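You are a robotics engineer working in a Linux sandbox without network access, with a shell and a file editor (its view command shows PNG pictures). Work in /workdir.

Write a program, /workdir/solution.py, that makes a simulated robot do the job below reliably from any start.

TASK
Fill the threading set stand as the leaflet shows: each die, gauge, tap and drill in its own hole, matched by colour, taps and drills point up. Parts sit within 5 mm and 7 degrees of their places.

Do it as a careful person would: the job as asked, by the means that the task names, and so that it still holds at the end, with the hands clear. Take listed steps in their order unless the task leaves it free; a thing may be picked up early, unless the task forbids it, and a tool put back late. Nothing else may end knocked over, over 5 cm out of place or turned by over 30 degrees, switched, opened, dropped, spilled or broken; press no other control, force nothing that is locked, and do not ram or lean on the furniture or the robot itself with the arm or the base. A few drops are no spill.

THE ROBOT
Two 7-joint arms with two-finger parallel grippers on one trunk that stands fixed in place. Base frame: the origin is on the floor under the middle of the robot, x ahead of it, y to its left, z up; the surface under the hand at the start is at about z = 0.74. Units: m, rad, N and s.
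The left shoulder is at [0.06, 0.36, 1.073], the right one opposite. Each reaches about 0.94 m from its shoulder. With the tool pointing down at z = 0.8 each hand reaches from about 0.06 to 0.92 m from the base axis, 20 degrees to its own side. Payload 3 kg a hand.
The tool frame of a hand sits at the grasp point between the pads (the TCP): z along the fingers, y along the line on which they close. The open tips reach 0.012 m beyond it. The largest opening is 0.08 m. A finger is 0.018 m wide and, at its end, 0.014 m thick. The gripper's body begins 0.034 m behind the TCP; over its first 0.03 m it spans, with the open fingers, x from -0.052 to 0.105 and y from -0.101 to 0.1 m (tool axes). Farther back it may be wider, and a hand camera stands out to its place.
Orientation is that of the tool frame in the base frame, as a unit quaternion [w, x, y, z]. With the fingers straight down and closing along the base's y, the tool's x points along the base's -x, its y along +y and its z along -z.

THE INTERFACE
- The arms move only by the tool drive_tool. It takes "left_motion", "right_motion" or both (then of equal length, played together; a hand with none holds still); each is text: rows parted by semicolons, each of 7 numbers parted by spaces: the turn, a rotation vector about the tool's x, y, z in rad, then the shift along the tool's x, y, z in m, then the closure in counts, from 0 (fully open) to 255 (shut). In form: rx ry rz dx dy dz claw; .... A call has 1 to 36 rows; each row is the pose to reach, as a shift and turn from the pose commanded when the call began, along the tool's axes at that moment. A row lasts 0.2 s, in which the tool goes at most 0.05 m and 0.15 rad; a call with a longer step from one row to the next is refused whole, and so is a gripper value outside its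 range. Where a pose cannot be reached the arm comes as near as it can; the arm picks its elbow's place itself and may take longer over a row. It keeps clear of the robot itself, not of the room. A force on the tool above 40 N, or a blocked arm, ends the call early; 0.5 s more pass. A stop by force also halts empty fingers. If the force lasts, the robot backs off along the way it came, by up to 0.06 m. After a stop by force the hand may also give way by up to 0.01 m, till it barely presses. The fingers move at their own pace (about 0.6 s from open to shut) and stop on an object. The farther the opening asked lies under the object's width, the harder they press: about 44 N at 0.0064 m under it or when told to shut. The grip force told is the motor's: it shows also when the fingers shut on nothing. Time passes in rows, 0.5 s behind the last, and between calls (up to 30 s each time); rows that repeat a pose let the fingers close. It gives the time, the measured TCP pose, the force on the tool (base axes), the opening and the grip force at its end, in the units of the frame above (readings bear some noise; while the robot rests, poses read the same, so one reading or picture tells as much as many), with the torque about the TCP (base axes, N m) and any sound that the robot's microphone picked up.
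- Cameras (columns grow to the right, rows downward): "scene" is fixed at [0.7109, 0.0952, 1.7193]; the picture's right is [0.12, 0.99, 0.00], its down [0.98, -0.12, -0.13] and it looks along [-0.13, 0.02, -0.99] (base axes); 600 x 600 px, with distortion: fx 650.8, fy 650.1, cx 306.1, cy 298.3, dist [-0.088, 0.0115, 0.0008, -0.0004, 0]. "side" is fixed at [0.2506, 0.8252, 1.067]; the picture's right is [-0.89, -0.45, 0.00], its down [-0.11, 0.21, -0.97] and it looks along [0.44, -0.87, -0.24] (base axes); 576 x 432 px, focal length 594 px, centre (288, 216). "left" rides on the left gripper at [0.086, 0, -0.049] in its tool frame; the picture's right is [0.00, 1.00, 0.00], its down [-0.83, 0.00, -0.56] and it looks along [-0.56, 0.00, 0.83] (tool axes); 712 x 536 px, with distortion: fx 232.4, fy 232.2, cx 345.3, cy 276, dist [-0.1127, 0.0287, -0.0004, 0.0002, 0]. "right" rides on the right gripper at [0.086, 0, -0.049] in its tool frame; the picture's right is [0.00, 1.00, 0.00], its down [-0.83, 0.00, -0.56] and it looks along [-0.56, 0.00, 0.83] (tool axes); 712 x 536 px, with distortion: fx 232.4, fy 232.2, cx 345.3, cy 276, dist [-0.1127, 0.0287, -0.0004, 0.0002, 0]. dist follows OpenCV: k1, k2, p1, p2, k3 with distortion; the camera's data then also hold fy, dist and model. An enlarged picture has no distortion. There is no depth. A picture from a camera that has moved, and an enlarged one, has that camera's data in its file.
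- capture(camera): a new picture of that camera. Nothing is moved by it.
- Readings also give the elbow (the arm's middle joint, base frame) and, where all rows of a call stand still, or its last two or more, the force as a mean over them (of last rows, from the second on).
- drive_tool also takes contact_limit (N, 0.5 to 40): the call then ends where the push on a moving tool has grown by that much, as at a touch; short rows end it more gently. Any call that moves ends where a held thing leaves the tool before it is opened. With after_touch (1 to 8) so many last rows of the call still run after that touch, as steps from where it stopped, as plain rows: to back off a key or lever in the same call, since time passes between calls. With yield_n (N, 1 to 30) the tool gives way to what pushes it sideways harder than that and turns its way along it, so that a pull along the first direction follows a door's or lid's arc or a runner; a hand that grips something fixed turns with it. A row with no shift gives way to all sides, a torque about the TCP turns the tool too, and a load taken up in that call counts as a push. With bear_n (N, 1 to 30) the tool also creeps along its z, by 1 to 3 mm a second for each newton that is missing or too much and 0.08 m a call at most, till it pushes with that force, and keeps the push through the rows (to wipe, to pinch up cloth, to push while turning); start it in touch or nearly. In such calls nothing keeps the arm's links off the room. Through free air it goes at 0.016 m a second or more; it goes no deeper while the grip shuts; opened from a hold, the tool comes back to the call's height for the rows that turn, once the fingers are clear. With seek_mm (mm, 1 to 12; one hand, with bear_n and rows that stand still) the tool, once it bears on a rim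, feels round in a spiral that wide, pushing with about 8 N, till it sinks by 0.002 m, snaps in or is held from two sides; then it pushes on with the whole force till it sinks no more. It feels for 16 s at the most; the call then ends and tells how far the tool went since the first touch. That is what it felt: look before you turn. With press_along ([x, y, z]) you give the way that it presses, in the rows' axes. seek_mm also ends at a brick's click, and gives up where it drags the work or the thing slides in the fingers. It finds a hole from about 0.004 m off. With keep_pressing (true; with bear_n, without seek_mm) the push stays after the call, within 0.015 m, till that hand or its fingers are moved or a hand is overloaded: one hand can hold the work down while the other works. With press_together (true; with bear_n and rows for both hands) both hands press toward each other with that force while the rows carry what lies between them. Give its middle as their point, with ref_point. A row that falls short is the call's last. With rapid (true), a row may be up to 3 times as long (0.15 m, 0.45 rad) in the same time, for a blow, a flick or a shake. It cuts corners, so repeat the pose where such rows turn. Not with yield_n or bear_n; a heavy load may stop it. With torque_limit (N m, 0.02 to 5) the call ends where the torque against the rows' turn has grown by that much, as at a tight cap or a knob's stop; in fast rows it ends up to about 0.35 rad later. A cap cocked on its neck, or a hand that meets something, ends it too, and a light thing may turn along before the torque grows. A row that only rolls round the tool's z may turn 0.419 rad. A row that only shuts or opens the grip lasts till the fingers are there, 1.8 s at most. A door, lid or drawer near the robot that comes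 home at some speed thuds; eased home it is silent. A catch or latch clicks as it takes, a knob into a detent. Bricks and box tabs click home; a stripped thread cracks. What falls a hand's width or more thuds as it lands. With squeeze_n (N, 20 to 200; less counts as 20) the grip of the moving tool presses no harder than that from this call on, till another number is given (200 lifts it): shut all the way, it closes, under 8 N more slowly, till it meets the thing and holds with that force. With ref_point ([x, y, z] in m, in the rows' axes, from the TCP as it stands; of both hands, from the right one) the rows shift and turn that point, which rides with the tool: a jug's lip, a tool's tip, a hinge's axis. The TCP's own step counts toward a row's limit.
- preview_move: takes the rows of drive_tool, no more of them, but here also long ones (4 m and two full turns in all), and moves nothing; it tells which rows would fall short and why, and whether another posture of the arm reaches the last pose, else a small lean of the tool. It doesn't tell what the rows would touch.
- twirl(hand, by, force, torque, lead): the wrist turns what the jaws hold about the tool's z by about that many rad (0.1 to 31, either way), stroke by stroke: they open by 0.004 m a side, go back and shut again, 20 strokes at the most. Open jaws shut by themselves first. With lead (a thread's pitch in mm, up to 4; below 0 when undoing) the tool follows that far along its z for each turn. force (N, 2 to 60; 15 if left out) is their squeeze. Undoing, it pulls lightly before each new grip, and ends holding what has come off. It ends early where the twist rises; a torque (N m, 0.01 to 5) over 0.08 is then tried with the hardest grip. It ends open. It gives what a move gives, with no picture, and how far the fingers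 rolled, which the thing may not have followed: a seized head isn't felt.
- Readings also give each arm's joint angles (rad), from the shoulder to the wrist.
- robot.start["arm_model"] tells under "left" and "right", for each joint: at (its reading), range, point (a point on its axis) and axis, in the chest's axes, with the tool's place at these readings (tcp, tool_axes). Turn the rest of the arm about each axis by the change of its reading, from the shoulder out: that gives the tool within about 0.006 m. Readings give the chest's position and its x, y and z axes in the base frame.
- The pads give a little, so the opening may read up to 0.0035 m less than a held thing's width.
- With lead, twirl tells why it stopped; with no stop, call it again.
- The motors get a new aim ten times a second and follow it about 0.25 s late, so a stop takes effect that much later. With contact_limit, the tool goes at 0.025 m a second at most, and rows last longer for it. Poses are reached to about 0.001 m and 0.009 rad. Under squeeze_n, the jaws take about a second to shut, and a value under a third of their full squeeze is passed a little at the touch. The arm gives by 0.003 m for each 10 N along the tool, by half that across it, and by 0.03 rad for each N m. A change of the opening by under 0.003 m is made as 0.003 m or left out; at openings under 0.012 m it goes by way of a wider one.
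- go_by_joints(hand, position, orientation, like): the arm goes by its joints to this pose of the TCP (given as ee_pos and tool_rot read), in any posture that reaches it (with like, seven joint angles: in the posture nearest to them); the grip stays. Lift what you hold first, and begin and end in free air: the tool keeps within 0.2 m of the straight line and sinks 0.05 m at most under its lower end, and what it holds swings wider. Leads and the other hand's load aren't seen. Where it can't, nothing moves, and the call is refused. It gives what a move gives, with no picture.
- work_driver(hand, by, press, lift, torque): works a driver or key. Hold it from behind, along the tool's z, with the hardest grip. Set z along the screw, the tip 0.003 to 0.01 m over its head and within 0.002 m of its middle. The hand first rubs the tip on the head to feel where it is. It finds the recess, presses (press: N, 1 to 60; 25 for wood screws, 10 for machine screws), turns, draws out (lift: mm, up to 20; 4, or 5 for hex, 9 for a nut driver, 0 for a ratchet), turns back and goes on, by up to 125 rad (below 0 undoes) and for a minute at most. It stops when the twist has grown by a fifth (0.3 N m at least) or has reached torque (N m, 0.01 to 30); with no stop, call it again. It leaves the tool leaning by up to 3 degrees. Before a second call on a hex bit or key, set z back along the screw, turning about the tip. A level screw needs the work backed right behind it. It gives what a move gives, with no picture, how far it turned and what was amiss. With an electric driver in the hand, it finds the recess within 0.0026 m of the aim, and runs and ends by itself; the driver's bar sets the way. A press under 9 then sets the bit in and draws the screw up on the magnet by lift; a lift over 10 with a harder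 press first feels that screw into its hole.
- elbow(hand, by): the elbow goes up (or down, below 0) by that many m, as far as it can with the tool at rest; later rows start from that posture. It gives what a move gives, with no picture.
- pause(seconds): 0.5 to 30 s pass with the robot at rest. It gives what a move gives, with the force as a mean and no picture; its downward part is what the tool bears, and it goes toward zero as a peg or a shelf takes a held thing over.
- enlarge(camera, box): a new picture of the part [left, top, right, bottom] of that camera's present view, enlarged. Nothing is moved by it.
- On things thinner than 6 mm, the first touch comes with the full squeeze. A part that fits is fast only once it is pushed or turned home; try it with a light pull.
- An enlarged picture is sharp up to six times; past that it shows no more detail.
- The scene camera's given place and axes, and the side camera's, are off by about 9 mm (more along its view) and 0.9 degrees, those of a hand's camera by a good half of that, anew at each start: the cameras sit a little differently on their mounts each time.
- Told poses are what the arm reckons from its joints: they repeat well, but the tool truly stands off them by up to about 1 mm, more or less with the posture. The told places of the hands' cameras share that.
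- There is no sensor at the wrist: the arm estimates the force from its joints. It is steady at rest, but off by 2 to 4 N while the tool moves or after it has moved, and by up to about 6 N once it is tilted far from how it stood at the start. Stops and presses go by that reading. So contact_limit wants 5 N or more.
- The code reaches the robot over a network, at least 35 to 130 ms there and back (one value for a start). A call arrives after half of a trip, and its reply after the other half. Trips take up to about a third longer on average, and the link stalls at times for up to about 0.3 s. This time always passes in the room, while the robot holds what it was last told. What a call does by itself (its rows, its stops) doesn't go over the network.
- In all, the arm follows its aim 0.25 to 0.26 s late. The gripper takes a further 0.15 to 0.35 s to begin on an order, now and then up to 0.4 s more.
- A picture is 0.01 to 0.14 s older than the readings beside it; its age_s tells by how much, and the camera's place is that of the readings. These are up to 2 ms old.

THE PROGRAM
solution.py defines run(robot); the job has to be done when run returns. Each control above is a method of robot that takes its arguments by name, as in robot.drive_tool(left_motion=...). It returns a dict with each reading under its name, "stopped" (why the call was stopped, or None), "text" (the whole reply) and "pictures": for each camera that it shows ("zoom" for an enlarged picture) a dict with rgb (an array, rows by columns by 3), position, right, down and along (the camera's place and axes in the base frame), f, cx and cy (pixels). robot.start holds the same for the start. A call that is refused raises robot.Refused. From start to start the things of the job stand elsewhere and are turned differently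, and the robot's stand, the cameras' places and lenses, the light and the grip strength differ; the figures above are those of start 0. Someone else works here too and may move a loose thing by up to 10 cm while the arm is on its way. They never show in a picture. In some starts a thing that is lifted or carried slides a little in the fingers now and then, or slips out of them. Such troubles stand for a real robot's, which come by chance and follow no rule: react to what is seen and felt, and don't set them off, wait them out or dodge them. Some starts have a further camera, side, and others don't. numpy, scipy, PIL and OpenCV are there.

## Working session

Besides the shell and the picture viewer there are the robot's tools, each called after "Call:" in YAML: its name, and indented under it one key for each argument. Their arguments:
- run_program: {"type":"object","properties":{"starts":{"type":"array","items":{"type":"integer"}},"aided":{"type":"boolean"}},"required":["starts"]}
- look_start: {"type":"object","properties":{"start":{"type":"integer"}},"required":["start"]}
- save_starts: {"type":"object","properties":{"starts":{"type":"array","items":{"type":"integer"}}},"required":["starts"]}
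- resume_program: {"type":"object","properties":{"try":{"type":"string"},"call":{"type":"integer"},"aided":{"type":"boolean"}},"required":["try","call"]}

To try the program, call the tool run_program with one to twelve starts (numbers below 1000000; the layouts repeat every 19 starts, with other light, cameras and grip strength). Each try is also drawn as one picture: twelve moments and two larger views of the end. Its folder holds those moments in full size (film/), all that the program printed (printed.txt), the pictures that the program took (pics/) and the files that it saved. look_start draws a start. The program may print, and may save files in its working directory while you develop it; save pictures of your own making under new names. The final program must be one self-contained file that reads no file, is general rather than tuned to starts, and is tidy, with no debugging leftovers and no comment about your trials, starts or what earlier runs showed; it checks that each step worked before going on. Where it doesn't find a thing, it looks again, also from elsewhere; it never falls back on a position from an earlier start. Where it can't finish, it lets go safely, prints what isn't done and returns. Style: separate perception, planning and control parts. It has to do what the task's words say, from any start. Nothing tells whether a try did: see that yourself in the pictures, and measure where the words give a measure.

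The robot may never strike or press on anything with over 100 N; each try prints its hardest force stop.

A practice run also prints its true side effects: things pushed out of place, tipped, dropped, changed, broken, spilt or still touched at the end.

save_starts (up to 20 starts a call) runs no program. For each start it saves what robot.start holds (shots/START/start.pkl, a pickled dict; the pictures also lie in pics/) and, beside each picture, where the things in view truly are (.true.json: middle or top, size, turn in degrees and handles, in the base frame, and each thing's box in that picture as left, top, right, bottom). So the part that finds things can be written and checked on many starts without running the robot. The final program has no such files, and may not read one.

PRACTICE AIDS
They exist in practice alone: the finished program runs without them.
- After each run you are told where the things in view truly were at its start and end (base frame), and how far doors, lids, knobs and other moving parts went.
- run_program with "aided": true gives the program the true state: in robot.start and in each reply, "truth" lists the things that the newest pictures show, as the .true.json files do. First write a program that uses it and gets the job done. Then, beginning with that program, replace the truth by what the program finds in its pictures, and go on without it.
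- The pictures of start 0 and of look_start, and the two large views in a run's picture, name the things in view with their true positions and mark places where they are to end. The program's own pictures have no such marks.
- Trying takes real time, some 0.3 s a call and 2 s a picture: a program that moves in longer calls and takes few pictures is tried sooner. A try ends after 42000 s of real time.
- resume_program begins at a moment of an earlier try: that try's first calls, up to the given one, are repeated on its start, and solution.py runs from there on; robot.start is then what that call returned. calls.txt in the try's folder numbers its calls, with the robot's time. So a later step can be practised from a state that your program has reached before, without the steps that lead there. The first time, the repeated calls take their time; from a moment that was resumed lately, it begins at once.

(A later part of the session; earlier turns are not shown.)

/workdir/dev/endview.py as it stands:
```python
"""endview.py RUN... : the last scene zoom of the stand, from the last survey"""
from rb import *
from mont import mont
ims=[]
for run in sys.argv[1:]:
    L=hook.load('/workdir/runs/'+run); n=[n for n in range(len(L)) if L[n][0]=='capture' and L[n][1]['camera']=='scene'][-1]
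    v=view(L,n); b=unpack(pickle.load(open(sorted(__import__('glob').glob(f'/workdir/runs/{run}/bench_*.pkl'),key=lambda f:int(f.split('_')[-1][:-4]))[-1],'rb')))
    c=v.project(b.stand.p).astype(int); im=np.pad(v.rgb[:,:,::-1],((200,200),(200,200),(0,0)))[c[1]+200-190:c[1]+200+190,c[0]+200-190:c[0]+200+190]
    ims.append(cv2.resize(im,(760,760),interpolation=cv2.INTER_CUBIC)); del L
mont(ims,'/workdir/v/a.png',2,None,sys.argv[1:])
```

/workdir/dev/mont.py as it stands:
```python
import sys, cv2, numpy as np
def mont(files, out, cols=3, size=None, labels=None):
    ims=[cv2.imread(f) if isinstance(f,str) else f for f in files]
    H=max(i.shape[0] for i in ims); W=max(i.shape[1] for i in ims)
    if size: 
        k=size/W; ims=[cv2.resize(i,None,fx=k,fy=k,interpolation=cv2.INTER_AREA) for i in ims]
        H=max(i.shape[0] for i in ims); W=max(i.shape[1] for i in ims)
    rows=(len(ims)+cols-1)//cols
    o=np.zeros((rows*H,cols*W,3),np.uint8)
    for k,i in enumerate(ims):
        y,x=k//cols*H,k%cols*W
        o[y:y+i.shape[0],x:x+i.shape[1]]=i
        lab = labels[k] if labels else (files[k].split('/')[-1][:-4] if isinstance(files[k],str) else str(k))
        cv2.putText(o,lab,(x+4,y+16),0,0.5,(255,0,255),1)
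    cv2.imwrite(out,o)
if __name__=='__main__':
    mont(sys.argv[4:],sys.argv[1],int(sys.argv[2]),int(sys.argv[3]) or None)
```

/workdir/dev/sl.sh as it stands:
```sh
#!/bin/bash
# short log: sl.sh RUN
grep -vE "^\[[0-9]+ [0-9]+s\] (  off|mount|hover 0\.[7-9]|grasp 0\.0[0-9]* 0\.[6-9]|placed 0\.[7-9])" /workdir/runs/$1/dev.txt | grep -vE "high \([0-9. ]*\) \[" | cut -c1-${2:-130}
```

```bash
cd /workdir && for s in 102 103 104 105 107; do echo == $s; bash dev/sl.sh 025_start$s 150 | grep -vE "leg .* tilt [-0-9]+ *$|sunk" ; done; python3 dev/endview.py 025_start102 025_start103 025_start104 025_start105 025_start107
```

```text
== 102
[81 87s] found 0.89 0.88 0.92 0.91 0.99 0.79 0.94 0.60 0.76 0.75 0.75 0.65 0.83 0.76 0.79 0.85
[92 101s] found 0.89 0.88 0.92 0.91 0.99 0.79 0.94 0.88 0.76 0.75 0.75 0.65 0.83 0.76 0.79 0.85
[133 140s] grasp 0.0441 0.55 [-0.46  0.18  0.06  0.12  5.79  0.  ]
[358 382s] hover 0.69 [ 0.01  0.45  0.02  0.19 -0.09 -0.  ]
[494 532s] hover 0.63 [-0.02  0.47 -0.01  0.7  -0.29  0.  ]
[558 598s] placed 0.66 [-0.48 -0.29  0.   -0.67  1.04]
[597 642s] hover 0.66 [-0.26  0.43 -0.01  0.27 -0.33  0.  ]
[703 725s] found 0.84* 0.88* 0.90* 0.88* 0.98* 0.77* 0.90* 0.79* 0.70* 0.69* 0.69* 0.61* 0.64* 0.61* 0.54* 0.61*
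== 103
[80 74s] found 0.88 0.86 0.94 0.93 0.98 0.87 0.95 0.92 0.75 0.79 0.77 0.71 0.83 0.80 0.83 0.84
[92 98s] grasp 0.0441 0.54 [ 0.35  0.34 -0.04 -1.43  5.58 -0.  ]
[577 619s] hover 0.65 [-0.67  0.37  0.04 -0.14 -1.31 -0.  ]
[606 651s] placed 0.69 [-0.04  0.07  0.    4.   -3.03]
[681 706s] found 0.92* 0.92* 0.91* 0.85* 0.98* 0.74* 0.90* 0.95* 0.70* 0.73* 0.74* 0.71* 0.71* 0.71* 0.72* 0.72*
== 104
[78 71s] found 0.90 0.93 0.93 0.94 0.99 0.83 0.95 0.71 0.80 0.77 0.78 0.69 0.84 0.84 0.86 0.89
[267 269s] cannot follow left 1.4
[305 324s] SEEK [ -6.56   0.23 -20.61] stopped in row 2 (left hand): it sank and bears again, or is held from two sides; the commanded pose is now the
[313 338s] ACROSS 0.85 [-2.99 -4.12 -4.52 12.93 -7.87 -2.37]
[452 495s] hover 0.68 [-0.24 -0.24  0.04  0.55  0.32 -0.  ]
[481 526s] placed 0.68 [-0.1   0.35  0.   -2.71  2.76]
[729 771s] found 0.93* 0.92* 0.91* 0.87* 0.98* 0.74* 0.97* 0.93* 0.68* 0.68* 0.72* 0.70* 0.76* 0.73* 0.75* 0.75*
== 105
[78 75s] found 0.90 0.89 0.94 0.93 0.99 0.85 0.96 0.95 0.75 0.79 0.78 0.68 0.84 0.76 0.76 0.87
[149 155s] hover 0.0 [-9.82 -9.69 -0.    0.   -0.    0.  ]
[149 155s] TROUBLE blue die it is not where it was seen
[227 208s] found 0.89* 0.89 0.94 0.85* 0.98 0.89 0.95 0.94 0.74 0.80 0.78 0.67 0.85 0.75 0.76 0.87
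[227 208s]   at blue die [766.73 271.46 766.12] [-0. -0.  1.] 0.766
[288 277s] cannot follow left 3.7
[684 706s] hover 0.68 [-0.41 -0.37  0.04 -1.02 -0.73 -0.  ]
[791 805s] found 0.90* 0.91* 0.88* 0.86* 0.98* 0.84* 0.92* 0.90* 0.72* 0.75* 0.78* 0.75* 0.80* 0.78* 0.76* 0.78*
== 107
[79 74s] found 0.91 0.92 0.94 0.95 0.99 0.88 0.95 0.80 0.75 0.79 0.79 0.69 0.85 0.77 0.80 0.88
[509 537s]   doubt (0.80 0.83 1.1) SLID DOUBT [-1.35  0.41  0.47  0.72  9.55 -0.  ]
[516 547s] ACROSS 0.86 [  0.38   0.76   0.82  27.54 -18.07  -0.1 ]
[544 580s] hover 0.68 [-3.2   7.79  0.03 -0.01  0.42 -0.  ]
[724 750s] found 0.85* 0.91* 0.91* 0.87* 0.98* 0.79* 0.92* 0.92* 0.75* 0.73* 0.69* 0.70* 0.78* 0.73* 0.70* 0.75*
```

View /workdir/v/a.png

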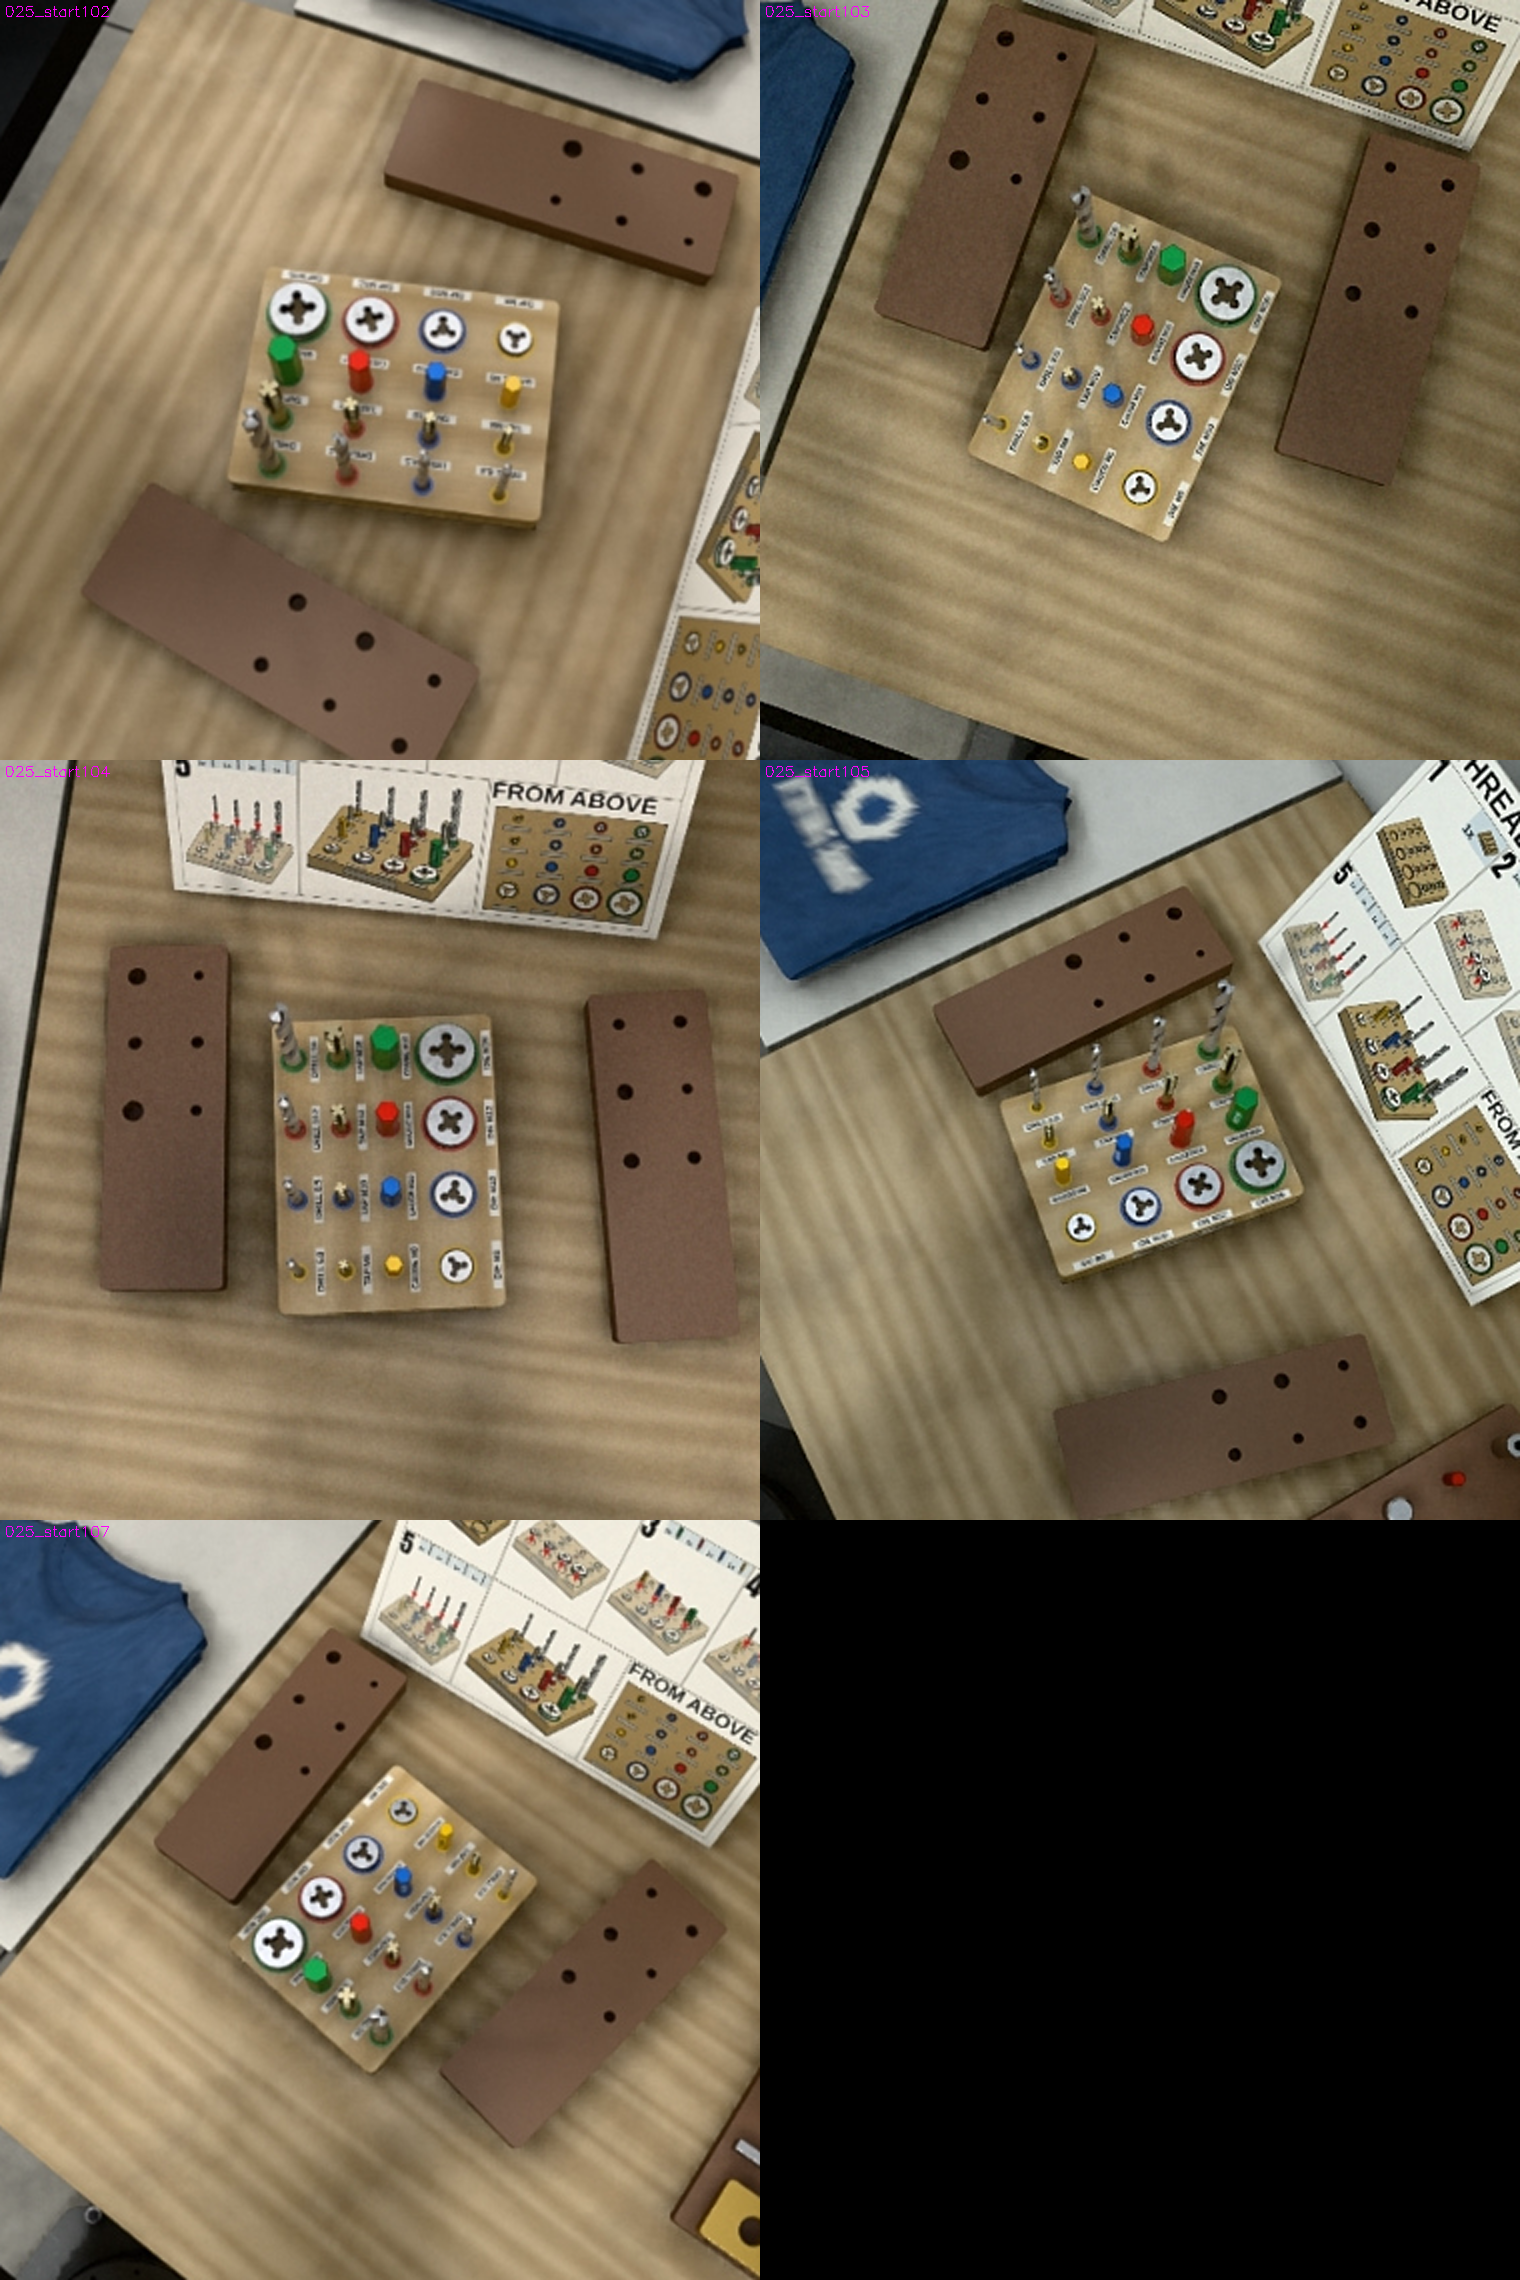

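```bash
cd /workdir && grep -A22 "^\[267 " runs/025_start104/dev.txt | cut -c1-170; echo; grep -B3 -A14 "^\[544 " runs/025_start107/dev.txt | cut -c1-170
```

```text
[267 269s] cannot follow left 1.4
[268 269s] leg green gauge left 1.5 tilt -10  
[271 272s] hover 0.86 [-0.3   4.95 -0.06  0.77 -1.01 52.41]
[272 273s] leg green gauge left 0.9 tilt -10  
[275 276s] hover 0.85 [  3.39   1.25  -0.05  -0.6   -0.04 -26.17]
[276 276s] leg green gauge left 1.2 tilt -10  
[279 278s] hover 0.84 [ 0.18  0.21 -0.04 -0.61  0.   11.4 ]
[284 283s] grasp 0.0199 0.84 [ 1.01  1.1  -0.02 -0.4  -0.39 -6.58]
[290 291s] high (0.79 0.79 0.2) [-0.3  -0.22 -0.05 -4.    3.2   6.69]
[294 295s]   off [  3.17   3.01 -10.82] lean [9.   0.55] (0.81 0.82 0.3) 10 0.0 [-0.37 -0.24  3.1 ]
[298 299s]   off [ 0.75  0.24 -7.39] lean [ 7.26 -0.44] (0.80 0.79 0.3) 10 0.3 [-0.23 -0.22  1.3 ]
[302 303s]   off [ 0.28  0.55 -5.58] lean [11.86  1.01] (0.79 0.81 0.3) 10 0.4 [-0.57 -0.2   6.46]
[304 308s] sunk green gauge -6.7 of 16.0 [ 2.2 -1.6  1. ]
[305 324s] SEEK [ -6.56   0.23 -20.61] stopped in row 2 (left hand): it sank and bears again, or is held from two sides; the commanded pose is now the measured one
[313 338s] ACROSS 0.85 [-2.99 -4.12 -4.52 12.93 -7.87 -2.37]
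[319 347s] high (0.98 0.98 0.3) [ 0.01 -0.3   0.29 -4.53  1.49 -9.78]
[323 351s]   off [ -0.04  -0.37 -12.45] lean [4.14 1.28] (0.98 0.98 0.1) 10 0.1 [-0.03  0.03  1.59]
[327 355s]   off [ 0.05  0.13 -6.61] lean [3.24 1.83] (0.98 0.98 0.2) 10 0.1 [0.15 0.   0.52]
[331 358s]   off [ 0.04  0.27 -3.75] lean [2.86 0.68] (0.98 0.98 0.2) 10 0.2 [ 0.12 -0.    0.62]
[333 363s] sunk green gauge 20.0 of 16.0 [0.7 0.6 0.3]
[337 366s] placed 0.99 [ 1.26 -0.92  0.01 -5.17 -4.39]
[340 370s] leg red gauge right 0.6 tilt 10  
[344 374s] hover 0.99 [  0.36   0.09   0.    -0.69  -0.12 -22.17]

[536 572s] sunk blue drill 21.9 of 18.0 [1.4 0.5 0.8]
[540 577s] placed 0.84 [-0.29 -0.13  0.01  1.42 -0.86]
[541 578s] leg red drill right 0.0 tilt 0  
[544 580s] hover 0.68 [-3.2   7.79  0.03 -0.01  0.42 -0.  ]
[545 580s] leg red drill right 0.0 tilt 0  
[548 582s] hover 0.73 [-0.08 -0.01  0.03  0.14 -0.06 -0.  ]
[553 586s] grasp 0.0099 0.72 [ 1.   -0.34  0.12 -6.64 -7.21  0.  ]
[559 593s] high (0.82 0.81 0.3) [-0.35  0.1   0.13  1.21  2.94  0.  ]
[563 596s]   off [  6.25  -2.75 -12.81] lean [ -2.17 -12.96] (0.83 0.83 0.6) 14 -0.3 [-0.71  0.1   5.06]
[567 599s]   off [ 0.08 -0.48 -6.5 ] lean [ 0.35 -2.07] (0.82 0.82 0.8) 14 0.0 [-0.92  0.08  6.57]
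[571 602s]   off [ 0.24 -0.5  -3.4 ] lean [-0.89 -3.38] (0.82 0.81 0.8) 14 0.2 [-0.95  0.13  7.32]
[573 606s] sunk red drill 22.0 of 18.0 [ 0.8 -1.2  0.5]
[577 613s] placed 0.83 [-0.29 -0.02  0.   -0.34 -2.04]
[580 616s] leg green drill left 0.8 tilt 10  
[584 620s] hover 0.74 [-0.44  0.32  0.04  0.25 -1.28 -0.  ]
[589 624s] grasp 0.0135 0.74 [ 0.02 -0.27  0.01  2.43 -0.48  0.  ]
[595 634s] high (0.66 0.66 0.3) [ 0.22 -0.35 -0.07 -2.53 -1.2   0.  ]
[599 638s]   off [  1.33  -0.96 -10.88] lean [-1.3   0.49] (0.67 0.67 0.2) 16 0.1 [ 0.08  0.05 -0.86]
```

Call:
run_program:
  starts: [108,109,110,111,112]

```text
start 108: the program ran to its end; ended at 611 s after 719 calls; force stops 0; side effects: none; picture: runs/026_start108/film.png
truly, at the start (base frame, m): threading set stand middle [0.571, 0.129, 0.758], turned 5.0 degrees; yellow-banded round die middle [0.516, -0.04, 0.77], turned -92.0 degrees; thread plug gauge middle [0.68, 0.278, 0.779], turned -87.0 degrees; yellow-banded thread tap middle [0.689, -0.072, 0.78], turned -92.0 degrees; yellow-banded drill bit middle [0.795, 0.284, 0.798], turned -87.0 degrees; blue-banded round die middle [0.62, 0.302, 0.771], turned -87.0 degrees; thread plug gauge middle [0.631, -0.07, 0.781], turned -92.0 degrees; blue-banded thread tap middle [0.735, 0.333, 0.784], turned -87.0 degrees; blue-banded drill bit middle [0.749, -0.022, 0.802], turned -92.0 degrees; red-banded round die middle [0.562, 0.299, 0.773], turned -87.0 degrees; thread plug gauge middle [0.633, -0.018, 0.783], turned -92.0 degrees; red-banded thread tap middle [0.738, 0.281, 0.788], turned -87.0 degrees; red-banded drill bit middle [0.747, -0.074, 0.81], turned -92.0 degrees; green-banded round die middle [0.574, -0.042, 0.775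], turned -92.0 degrees; thread plug gauge middle [0.784, 0.389, 0.779], turned -11.0 degrees; green-banded thread tap middle [0.691, -0.02, 0.795], turned -92.0 degrees
truly, at the end (base frame, m): threading set stand middle [0.571, 0.129, 0.758], turned 5.0 degrees; yellow-banded round die middle [0.489, 0.07, 0.776], turned -122.0 degrees; thread plug gauge middle [0.485, 0.12, 0.789], turned -146.0 degrees; yellow-banded thread tap middle [0.481, 0.157, 0.79], turned -42.0 degrees; yellow-banded drill bit middle [0.478, 0.194, 0.808], turned -106.0 degrees; blue-banded round die middle [0.547, 0.074, 0.776], turned -97.0 degrees; thread plug gauge middle [0.542, 0.125, 0.791], turned -90.0 degrees; blue-banded thread tap middle [0.539, 0.163, 0.794], turned -128.0 degrees; blue-banded drill bit middle [0.535, 0.199, 0.812], turned -96.0 degrees; red-banded round die middle [0.605, 0.08, 0.778], turned -58.0 degrees; thread plug gauge middle [0.6, 0.13, 0.793], turned 4.0 degrees; red-banded thread tap middle [0.596, 0.168, 0.798], turned -144.0 degrees; red-banded drill bit middle [0.593, 0.204, 0.82], turned -21.0 degrees; green-banded round die middle [0.662, 0.086, 0.78], turned -137.0 degrees; thread plug gauge middle [0.658, 0.134, 0.795], turned -95.0 degrees; green-banded thread tap middle [0.655, 0.172, 0.805], turned -142.0 degrees
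All parts are in their holes.

start 109: the program ran to its end; ended at 778 s after 885 calls; force stops 3, the hardest at 40 N; side effects: none; picture: runs/026_start109/film.png
truly, at the start (base frame, m): threading set stand middle [0.675, 0.131, 0.758], turned -89.0 degrees; yellow-banded round die middle [0.525, -0.075, 0.77], turned -100.0 degrees; thread plug gauge middle [0.717, 0.296, 0.779], turned -90.0 degrees; yellow-banded thread tap middle [0.692, -0.132, 0.78], turned -100.0 degrees; yellow-banded drill bit middle [0.833, 0.296, 0.798], turned -90.0 degrees; blue-banded round die middle [0.659, 0.322, 0.771], turned -90.0 degrees; thread plug gauge middle [0.635, -0.121, 0.781], turned -100.0 degrees; blue-banded thread tap middle [0.775, 0.348, 0.784], turned -90.0 degrees; blue-banded drill bit middle [0.758, -0.091, 0.802], turned -100.0 degrees; red-banded round die middle [0.601, 0.322, 0.773], turned -90.0 degrees; thread plug gauge middle [0.644, -0.07, 0.783], turned -100.0 degrees; red-banded thread tap middle [0.775, 0.296, 0.788], turned -90.0 degrees; red-banded drill bit middle [0.749, -0.142, 0.81], turned -100.0 degrees; green-banded round die middle [0.582, -0.085, 0.775], turned -100.0 degrees; thread plug gauge middle [0.664, 0.396, 0.779], turned -108.0 degrees; green-banded thread tap middle [0.701, -0.081, 0.795], turned -100.0 degrees
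truly, at the end (base frame, m): threading set stand middle [0.675, 0.131, 0.758], turned -89.0 degrees; yellow-banded round die middle [0.621, 0.217, 0.776], turned 47.0 degrees; thread plug gauge middle [0.672, 0.218, 0.789], turned -121.0 degrees; yellow-banded thread tap middle [0.71, 0.218, 0.79], turned 65.0 degrees; yellow-banded drill bit middle [0.746, 0.219, 0.808], turned -100.0 degrees; blue-banded round die middle [0.622, 0.159, 0.776], turned -106.0 degrees; thread plug gauge middle [0.673, 0.16, 0.791], turned -66.0 degrees; blue-banded thread tap middle [0.71, 0.161, 0.794], turned 128.0 degrees; blue-banded drill bit middle [0.747, 0.161, 0.812], turned -122.0 degrees; red-banded round die middle [0.623, 0.102, 0.778], turned -155.0 degrees; thread plug gauge middle [0.673, 0.102, 0.793], turned -10.0 degrees; red-banded thread tap middle [0.711, 0.103, 0.798], turned 93.0 degrees; red-banded drill bit middle [0.748, 0.103, 0.82], turned -120.0 degrees; green-banded round die middle [0.623, 0.043, 0.78], turned 180.0 degrees; thread plug gauge middle [0.674, 0.044, 0.795], turned -130.0 degrees; green-banded thread tap middle [0.712, 0.045, 0.805], turned -81.0 degrees
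blue die: it is no longer in the fingers
yellow die: it is not where it was seen
All parts are in their holes.

start 110: the program ran to its end; ended at 684 s after 822 calls; force stops 1, the hardest at 40 N; side effects: none; picture: runs/026_start110/film.png
truly, at the start (base frame, m): threading set stand middle [0.633, 0.082, 0.758], turned 19.0 degrees; yellow-banded round die middle [0.457, -0.147, 0.77], turned -95.0 degrees; thread plug gauge middle [0.667, 0.246, 0.779], turned -90.0 degrees; yellow-banded thread tap middle [0.628, -0.188, 0.78], turned -95.0 degrees; yellow-banded drill bit middle [0.783, 0.246, 0.798], turned -90.0 degrees; blue-banded round die middle [0.609, 0.272, 0.771], turned -90.0 degrees; thread plug gauge middle [0.57, -0.183, 0.781], turned -95.0 degrees; blue-banded thread tap middle [0.725, 0.298, 0.784], turned -90.0 degrees; blue-banded drill bit middle [0.69, -0.141, 0.802], turned -95.0 degrees; red-banded round die middle [0.551, 0.272, 0.773], turned -90.0 degrees; thread plug gauge middle [0.574, -0.131, 0.783], turned -95.0 degrees; red-banded thread tap middle [0.725, 0.246, 0.788], turned -90.0 degrees; red-banded drill bit middle [0.686, -0.192, 0.81], turned -95.0 degrees; green-banded round die middle [0.514, -0.152, 0.775], turned -95.0 degrees; thread plug gauge middle [0.688, 0.342, 0.779], turned 16.0 degrees; green-banded thread tap middle [0.632, -0.136, 0.795], turned -95.0 degrees
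truly, at the end (base frame, m): threading set stand middle [0.633, 0.082, 0.758], turned 19.0 degrees; yellow-banded round die middle [0.567, 0.004, 0.776], turned -90.0 degrees; thread plug gauge middle [0.551, 0.052, 0.789], turned -136.0 degrees; yellow-banded thread tap middle [0.538, 0.088, 0.79], turned -44.0 degrees; yellow-banded drill bit middle [0.527, 0.123, 0.808], turned -130.0 degrees; blue-banded round die middle [0.621, 0.023, 0.776], turned -145.0 degrees; thread plug gauge middle [0.606, 0.07, 0.791], turned -36.0 degrees; blue-banded thread tap middle [0.593, 0.107, 0.794], turned -121.0 degrees; blue-banded drill bit middle [0.581, 0.142, 0.812], turned 43.0 degrees; red-banded round die middle [0.677, 0.042, 0.778], turned -43.0 degrees; thread plug gauge middle [0.661, 0.089, 0.793], turned -81.0 degrees; red-banded thread tap middle [0.648, 0.125, 0.798], turned -157.0 degrees; red-banded drill bit middle [0.637, 0.16, 0.82], turned 22.0 degrees; green-banded round die middle [0.732, 0.061, 0.78], turned 30.0 degrees; thread plug gauge middle [0.715, 0.108, 0.795], turned -5.0 degrees; green-banded thread tap middle [0.703, 0.144, 0.805], turned -145.0 degrees
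blue drill: the arm was stopped on its way
All parts are in their holes.

start 111: the program ran to its end; ended at 626 s after 705 calls; force stops 0; side effects: none; picture: runs/026_start111/film.png
truly, at the start (base frame, m): threading set stand middle [0.659, 0.07, 0.758], turned -12.0 degrees; yellow-banded round die middle [0.472, -0.122, 0.77], turned -101.0 degrees; thread plug gauge middle [0.657, 0.232, 0.779], turned -90.0 degrees; yellow-banded thread tap middle [0.639, -0.18, 0.78], turned -101.0 degrees; yellow-banded drill bit middle [0.773, 0.233, 0.798], turned -90.0 degrees; blue-banded round die middle [0.599, 0.258, 0.771], turned -90.0 degrees; thread plug gauge middle [0.582, -0.169, 0.781], turned -101.0 degrees; blue-banded thread tap middle [0.714, 0.285, 0.784], turned -90.0 degrees; blue-banded drill bit middle [0.705, -0.139, 0.802], turned -101.0 degrees; red-banded round die middle [0.541, 0.258, 0.773], turned -90.0 degrees; thread plug gauge middle [0.591, -0.118, 0.783], turned -101.0 degrees; red-banded thread tap middle [0.715, 0.233, 0.788], turned -90.0 degrees; red-banded drill bit middle [0.696, -0.19, 0.81], turned -101.0 degrees; green-banded round die middle [0.529, -0.133, 0.775], turned -101.0 degrees; thread plug gauge middle [0.746, 0.351, 0.779], turned -40.0 degrees; green-banded thread tap middle [0.648, -0.129, 0.795], turned -101.0 degrees
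truly, at the end (base frame, m): threading set stand middle [0.659, 0.07, 0.758], turned -12.0 degrees; yellow-banded round die middle [0.563, 0.038, 0.776], turned -61.0 degrees; thread plug gauge middle [0.574, 0.086, 0.789], turned -136.0 degrees; yellow-banded thread tap middle [0.582, 0.123, 0.79], turned -76.0 degrees; yellow-banded drill bit middle [0.589, 0.16, 0.808], turned -88.0 degrees; blue-banded round die middle [0.621, 0.025, 0.776], turned -80.0 degrees; thread plug gauge middle [0.631, 0.075, 0.791], turned -40.0 degrees; blue-banded thread tap middle [0.639, 0.112, 0.794], turned -114.0 degrees; blue-banded drill bit middle [0.646, 0.147, 0.812], turned -1.0 degrees; red-banded round die middle [0.677, 0.013, 0.778], turned -90.0 degrees; thread plug gauge middle [0.688, 0.062, 0.793], turned -110.0 degrees; red-banded thread tap middle [0.694, 0.099, 0.798], turned -152.0 degrees; red-banded drill bit middle [0.703, 0.136, 0.82], turned -100.0 degrees; green-banded round die middle [0.733, 0.001, 0.78], turned 175.0 degrees; thread plug gauge middle [0.744, 0.05, 0.795], turned 125.0 degrees; green-banded thread tap middle [0.751, 0.087, 0.805], turned 174.0 degrees
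All parts are in their holes.

start 112: the program ran to its end; ended at 729 s after 806 calls; force stops 0; side effects: none; picture: runs/026_start112/film.png
truly, at the start (base frame, m): threading set stand middle [0.643, 0.107, 0.758], turned 174.0 degrees; yellow-banded round die middle [0.593, -0.135, 0.77], turned -92.0 degrees; thread plug gauge middle [0.701, 0.297, 0.779], turned -83.0 degrees; yellow-banded thread tap middle [0.766, -0.166, 0.78], turned -92.0 degrees; yellow-banded drill bit middle [0.816, 0.31, 0.798], turned -83.0 degrees; blue-banded round die middle [0.64, 0.316, 0.771], turned -83.0 degrees; thread plug gauge middle [0.708, -0.164, 0.781], turned -92.0 degrees; blue-banded thread tap middle [0.753, 0.355, 0.784], turned -83.0 degrees; blue-banded drill bit middle [0.825, -0.115, 0.802], turned -92.0 degrees; red-banded round die middle [0.583, 0.309, 0.773], turned -83.0 degrees; thread plug gauge middle [0.709, -0.112, 0.783], turned -92.0 degrees; red-banded thread tap middle [0.759, 0.304, 0.788], turned -83.0 degrees; red-banded drill bit middle [0.824, -0.167, 0.81], turned -92.0 degrees; green-banded round die middle [0.651, -0.136, 0.775], turned -92.0 degrees; thread plug gauge middle [0.695, 0.349, 0.785], turned -83.0 degrees; green-banded thread tap middle [0.767, -0.114, 0.795], turned -92.0 degrees
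truly, at the end (base frame, m): threading set stand middle [0.643, 0.107, 0.758], turned 174.0 degrees; yellow-banded round die middle [0.735, 0.15, 0.776], turned -99.0 degrees; thread plug gauge middle [0.73, 0.1, 0.789], turned -123.0 degrees; yellow-banded thread tap middle [0.726, 0.061, 0.79], turned -57.0 degrees; yellow-banded drill bit middle [0.722, 0.025, 0.808], turned -95.0 degrees; blue-banded round die middle [0.678, 0.155, 0.776], turned 42.0 degrees; thread plug gauge middle [0.672, 0.106, 0.791], turned -100.0 degrees; blue-banded thread tap middle [0.668, 0.068, 0.794], turned -111.0 degrees; blue-banded drill bit middle [0.664, 0.031, 0.812], turned 132.0 degrees; red-banded round die middle [0.62, 0.161, 0.778], turned -77.0 degrees; thread plug gauge middle [0.615, 0.112, 0.793], turned -116.0 degrees; red-banded thread tap middle [0.61, 0.074, 0.798], turned -159.0 degrees; red-banded drill bit middle [0.606, 0.038, 0.82], turned 171.0 degrees; green-banded round die middle [0.562, 0.168, 0.78], turned 24.0 degrees; thread plug gauge middle [0.557, 0.118, 0.795], turned -104.0 degrees; green-banded thread tap middle [0.552, 0.08, 0.805], turned -15.0 degrees
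yellow die: it is no longer in the fingers
All parts are in their holes.
```

```bash
cd /workdir && for s in 108 109 110 111 112; do echo == $s; bash dev/sl.sh 026_start$s 190 | grep -vE "leg .* tilt [-0-9]+ *$|sunk|placed 0.6|hover 0.6" ; done; grep -B12 -A6 STOPPED runs/026_start110/dev.txt | cut -c1-220
```

```text
== 108
[76 69s] found 0.88 0.84 0.92 0.92 0.99 0.81 0.92 0.83 0.76 0.77 0.76 0.70 0.83 0.73 0.81 0.82
[358 361s]   doubt (0.72 0.78 0.2) SLID DOUBT [  1.7   -1.65  -1.66 -18.69 -22.69  -0.  ]
[365 370s] ACROSS 0.6 [-1.71  1.13  2.35 13.55 11.4  -0.03]
[375 381s]   doubt (0.71 0.76 0.2) SLID DOUBT [ 0.27 -0.28 -0.46 -6.29 -1.06 -0.  ]
[382 389s] ACROSS 0.61 [-0.16  0.09  0.19  4.89  5.   -0.  ]
[717 695s] found 0.92* 0.91* 0.91* 0.85* 0.96* 0.71* 0.90* 0.89* 0.70* 0.68* 0.71* 0.67* 0.76* 0.70* 0.73* 0.73*
== 109
[77 84s] found 0.80 0.89 0.92 0.94 0.99 0.77 0.95 0.90 0.75 0.76 0.75 0.65 0.81 0.77 0.77 0.85
[105 135s] SEEK [-2.79 -1.81 -0.3 ] stopped in row 2 (left hand): the force on the tool passed its limit at 40 N (the readings are from after the stop); the commanded pose is now the measure
[124 155s] STOPPED left [ 0.53 -0.4  -0.2  -3.69  1.35  5.44] stopped in row 1 (left hand): the force on the tool passed its limit at 40 N (the readings are from after the stop); the command
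[137 165s] STOPPED left [-0.45  0.02  0.66  0.27 -3.22 -2.26] stopped in row 4 (left hand): the held thing left the tool; the commanded pose is now the measured one
[137 165s] TROUBLE blue die it is no longer in the fingers
[211 218s] found 0.81 0.90 0.89* 0.93 0.99 0.76 0.96 0.89 0.76 0.76 0.74 0.64 0.83 0.78 0.78 0.85
[211 218s]   at blue die [659.65 320.75 766.13] [-0. -0.  1.] 0.766
[238 245s] STOPPED left [-3.19 -0.48  7.18  2.33  3.56 -3.29] stopped in row 3 (left hand): the force on the tool passed its limit at 40 N (the readings are from after the stop); the command
[281 290s] hover 0.0 [-9.43 -9.42 -0.   -0.03  0.03 -0.  ]
[281 290s] TROUBLE yellow die it is not where it was seen
[357 346s] found 0.88 0.92* 0.88* 0.91* 0.99 0.75 0.95 0.89 0.75 0.75 0.74 0.65 0.82 0.77 0.76 0.84
[357 346s]   at yellow die [593.54 -90.36 766.11] [-0.  0.  1.] 0.766
[387 385s] SEEK [-0.97 -1.88 -0.3 ] stopped in row 2 (left hand): it sank and bears again, or is held from two sides; the commanded pose is now the measured one
[706 716s] cannot follow left 1.7
[883 872s] found 0.92* 0.92* 0.88* 0.90* 0.93* 0.61* 0.94* 0.84* 0.70* 0.64* 0.72* 0.65* 0.74* 0.61* 0.74* 0.71*
== 110
[79 86s] found 0.78 0.85 0.92 0.92 0.99 0.82 0.98 0.86 0.77 0.75 0.75 0.63 0.82 0.73 0.80 0.84
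[125 146s] high (0.87 0.92 2.0) SLID [-0.16  0.03 -2.88  1.46 11.39  0.  ]
[199 210s] STOPPED left [ 1.05  1.13 -0.    3.4   0.62 -2.62] stopped in row 1 (left hand): the force on the tool passed its limit at 40 N (the readings are from after the stop); the command
[564 570s] STOPPED right [-8.2   2.04 -1.5   2.45 -2.41 11.1 ] None
[570 575s] high (0.75 0.75 1.4) SLID DOUBT [-1.05  1.44 -0.94  8.57  2.64  0.  ]
[577 584s] ACROSS 0.86 [-0.7  -1.11  1.71 -3.67  0.38 -0.  ]
[598 603s] TROUBLE blue drill the arm was stopped on its way
[673 660s] found 0.92* 0.91* 0.90* 0.90* 0.96* 0.63* 0.90* 0.79* 0.70* 0.71* 0.73* 0.68* 0.76* 0.78 0.78 0.72*
[820 787s] found 0.91* 0.91* 0.89* 0.89* 0.97* 0.64* 0.89* 0.79* 0.69* 0.71* 0.72* 0.64* 0.77* 0.70* 0.72* 0.72*
== 111
[78 89s] found 0.87 0.93 0.94 0.91 0.99 0.73 0.97 0.90 0.75 0.76 0.75 0.65 0.83 0.75 0.76 0.85
[703 700s] found 0.92* 0.89* 0.90* 0.86* 0.97* 0.86* 0.91* 0.94* 0.68* 0.77* 0.75* 0.66* 0.75* 0.76* 0.75* 0.76*
== 112
[78 81s] found 0.92 0.91 0.94 0.93 0.99 0.86 0.95 0.96 0.75 0.74 0.77 0.68 0.83 0.78 0.80 0.80
[122 140s] STOPPED left [-111.   -220.45   -0.46   -5.35    2.51  132.47] stopped in row 4 (left hand): the held thing left the tool; the commanded pose is now the measured one
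[122 140s] TROUBLE yellow die it is no longer in the fingers
[197 190s] found 0.91 0.90 0.94 0.90* 0.99 0.80 0.96 0.96 0.74 0.74 0.77 0.67 0.83 0.76 0.78 0.83
[197 190s]   at yellow die [ 594.21 -128.93  766.02] [-0.  0.  1.] 0.766
[273 269s] high (0.80 0.94 1.1) SLID [ 0.21 -0.12 -2.05  5.2   3.91  0.  ]
[338 340s] high (0.48 0.70 0.6) SLID DOUBT [  1.92  -1.61 -10.87 -27.97 -30.02 -12.07]
[345 351s] ACROSS 0.81 [-2.46  3.29 -9.24 33.07 22.48 12.91]
[581 593s] hover 0.57 [ 0.34 -0.17  0.04  0.18 -0.66 -0.  ]
[685 702s] hover 0.59 [ 0.46 -0.3   0.03 -0.86 -0.46 -0.  ]
[697 714s] high (0.64 0.64 1.2) SLID DOUBT [-0.55  1.4  -0.72  9.25  3.27 -0.  ]
[704 723s] ACROSS 0.84 [-0.03  0.17  1.12  3.    5.53  0.19]
[804 807s] found 0.81* 0.90* 0.90* 0.90* 0.98* 0.77* 0.94* 0.91* 0.72* 0.72* 0.66* 0.69* 0.77* 0.72* 0.67* 0.62*
[162 176s]   off [-0.04 -0.17 -6.98] lean [-3.1   6.97] (0.95 0.95 0.1) 13 0.1 [ 0.04  0.07 -5.98]
[165 179s]   off [-0.09 -0.1  -3.62] lean [-3.51  5.87] (0.94 0.94 0.1) 12 -0.3 [ 0.11  0.05 -5.07]
[167 181s] sunk yellow die 3.2 of 1.2 [ 0.1  0.5 -0.9]
[171 184s] placed 0.93 [ 0.48  0.88  0.    3.31 -2.41]
[174 187s] leg red die left 0.1 tilt 0  
[177 190s] hover 0.95 [ 0.08 -0.05  0.12 -0.77 -0.52 -0.  ]
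[182 194s] grasp 0.0374 0.95 [-0.1  -0.07  0.18 -2.81 -2.33  0.  ]
[187 199s] high (0.92 0.92 0.3) [ 0.23 -0.06  0.24 -6.48 -6.33 -0.  ]
[190 202s]   off [-0.75 -1.02 -9.49] lean [-2.73  3.12] (0.85 0.84 0.2) 12 -0.1 [ 0.03  0.16 -3.02]
[193 204s]   off [ 0.26 -0.99 -7.42] lean [-4.16  5.64] (0.92 0.92 0.2) 12 0.1 [ 0.06  0.23 -5.72]
[196 206s]   off [-0.04  0.53 -3.69] lean [-3.25  4.62] (0.93 0.93 0.2) 11 -0.2 [-0.01  0.15 -4.34]
[198 209s] sunk red die 4.6 of 1.4 [-0.8  1.   0.9]
[199 210s] STOPPED left [ 1.05  1.13 -0.    3.4   0.62 -2.62] stopped in row 1 (left hand): the force on the tool passed its limit at 40 N (the readings are from after the stop); the commanded pose is now the measured on
[202 212s] placed 0.93 [ 0.43  0.03  0.01  0.04 -4.74]
[203 221s] leg yellow gauge left 0.5 tilt 0  
[206 223s] hover 0.99 [ 0.04 -0.09  0.03  1.12 -0.34 66.4 ]
[211 227s] grasp 0.0118 0.99 [-0.61  0.28  0.15  2.17  0.46 10.97]
[217 233s] high (0.98 0.98 0.1) [  0.13  -0.26   0.1   -4.02  -2.61 -31.72]
[221 236s]   off [ -0.68   0.71 -12.08] lean [10.68  3.5 ] (0.97 0.97 0.3) 16 0.0 [ 0.37  0.18 -4.87]
--
[522 526s] grasp 0.0067 0.87 [ 0.35 -0.73  0.04 -2.8   0.12  0.  ]
[528 532s] high (0.81 0.85 0.1) [ 0.07  0.03 -0.06 -1.49 -1.9   0.  ]
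[532 536s]   off [ -3.    -0.53 -11.01] lean [3.03 9.9 ] (0.79 0.80 0.2) 11 0.3 [ 0.11  0.01 -1.65]
[536 539s]   off [-1.08 -0.34 -6.94] lean [4.08 8.96] (0.78 0.78 0.2) 11 0.4 [ 0.19  0.06 -1.8 ]
[540 542s]   off [ 0.01 -0.4  -3.98] lean [1.95 9.1 ] (0.73 0.74 0.3) 11 0.2 [ 0.09  0.06 -0.69]
[542 546s] sunk yellow drill 22.8 of 18.0 [-1.5  0.1 -0.9]
[546 552s] placed 0.83 [-0.18  0.47  0.01  5.82 -0.81]
[549 555s] leg blue drill right 0.3 tilt 0  
[552 558s] hover 0.78 [-2.34  2.37 -0.    0.55  0.56 -0.  ]
[553 558s] leg blue drill right 0.3 tilt 0  
[556 560s] hover 0.76 [ 0.09  0.12 -0.    0.17  0.37 -0.  ]
[561 566s] grasp 0.0085 0.75 [ 1.93  0.09  0.02 -2.4  -3.98 -0.  ]
[564 570s] STOPPED right [-8.2   2.04 -1.5   2.45 -2.41 11.1 ] None
[570 575s] high (0.75 0.75 1.4) SLID DOUBT [-1.05  1.44 -0.94  8.57  2.64  0.  ]
[577 584s] ACROSS 0.86 [-0.7  -1.11  1.71 -3.67  0.38 -0.  ]
[583 590s] high (0.76 0.76 0.2) [-0.17  0.22  0.04  1.62  1.59  0.  ]
[587 593s]   off [ -0.13   0.81 -13.88] lean [ 3.19 -2.36] (0.77 0.77 0.2) 11 0.2 [-0.28 -0.08  3.59]
[591 596s]   off [-0.15 -0.25 -6.4 ] lean [ 3.23 -1.81] (0.77 0.77 0.2) 11 0.2 [-0.26 -0.    3.04]
[595 599s]   off [-0.42 -0.23 -3.55] lean [ 3.01 -1.57] (0.77 0.77 0.1) 11 0.2 [-0.22 -0.03  2.93]
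```

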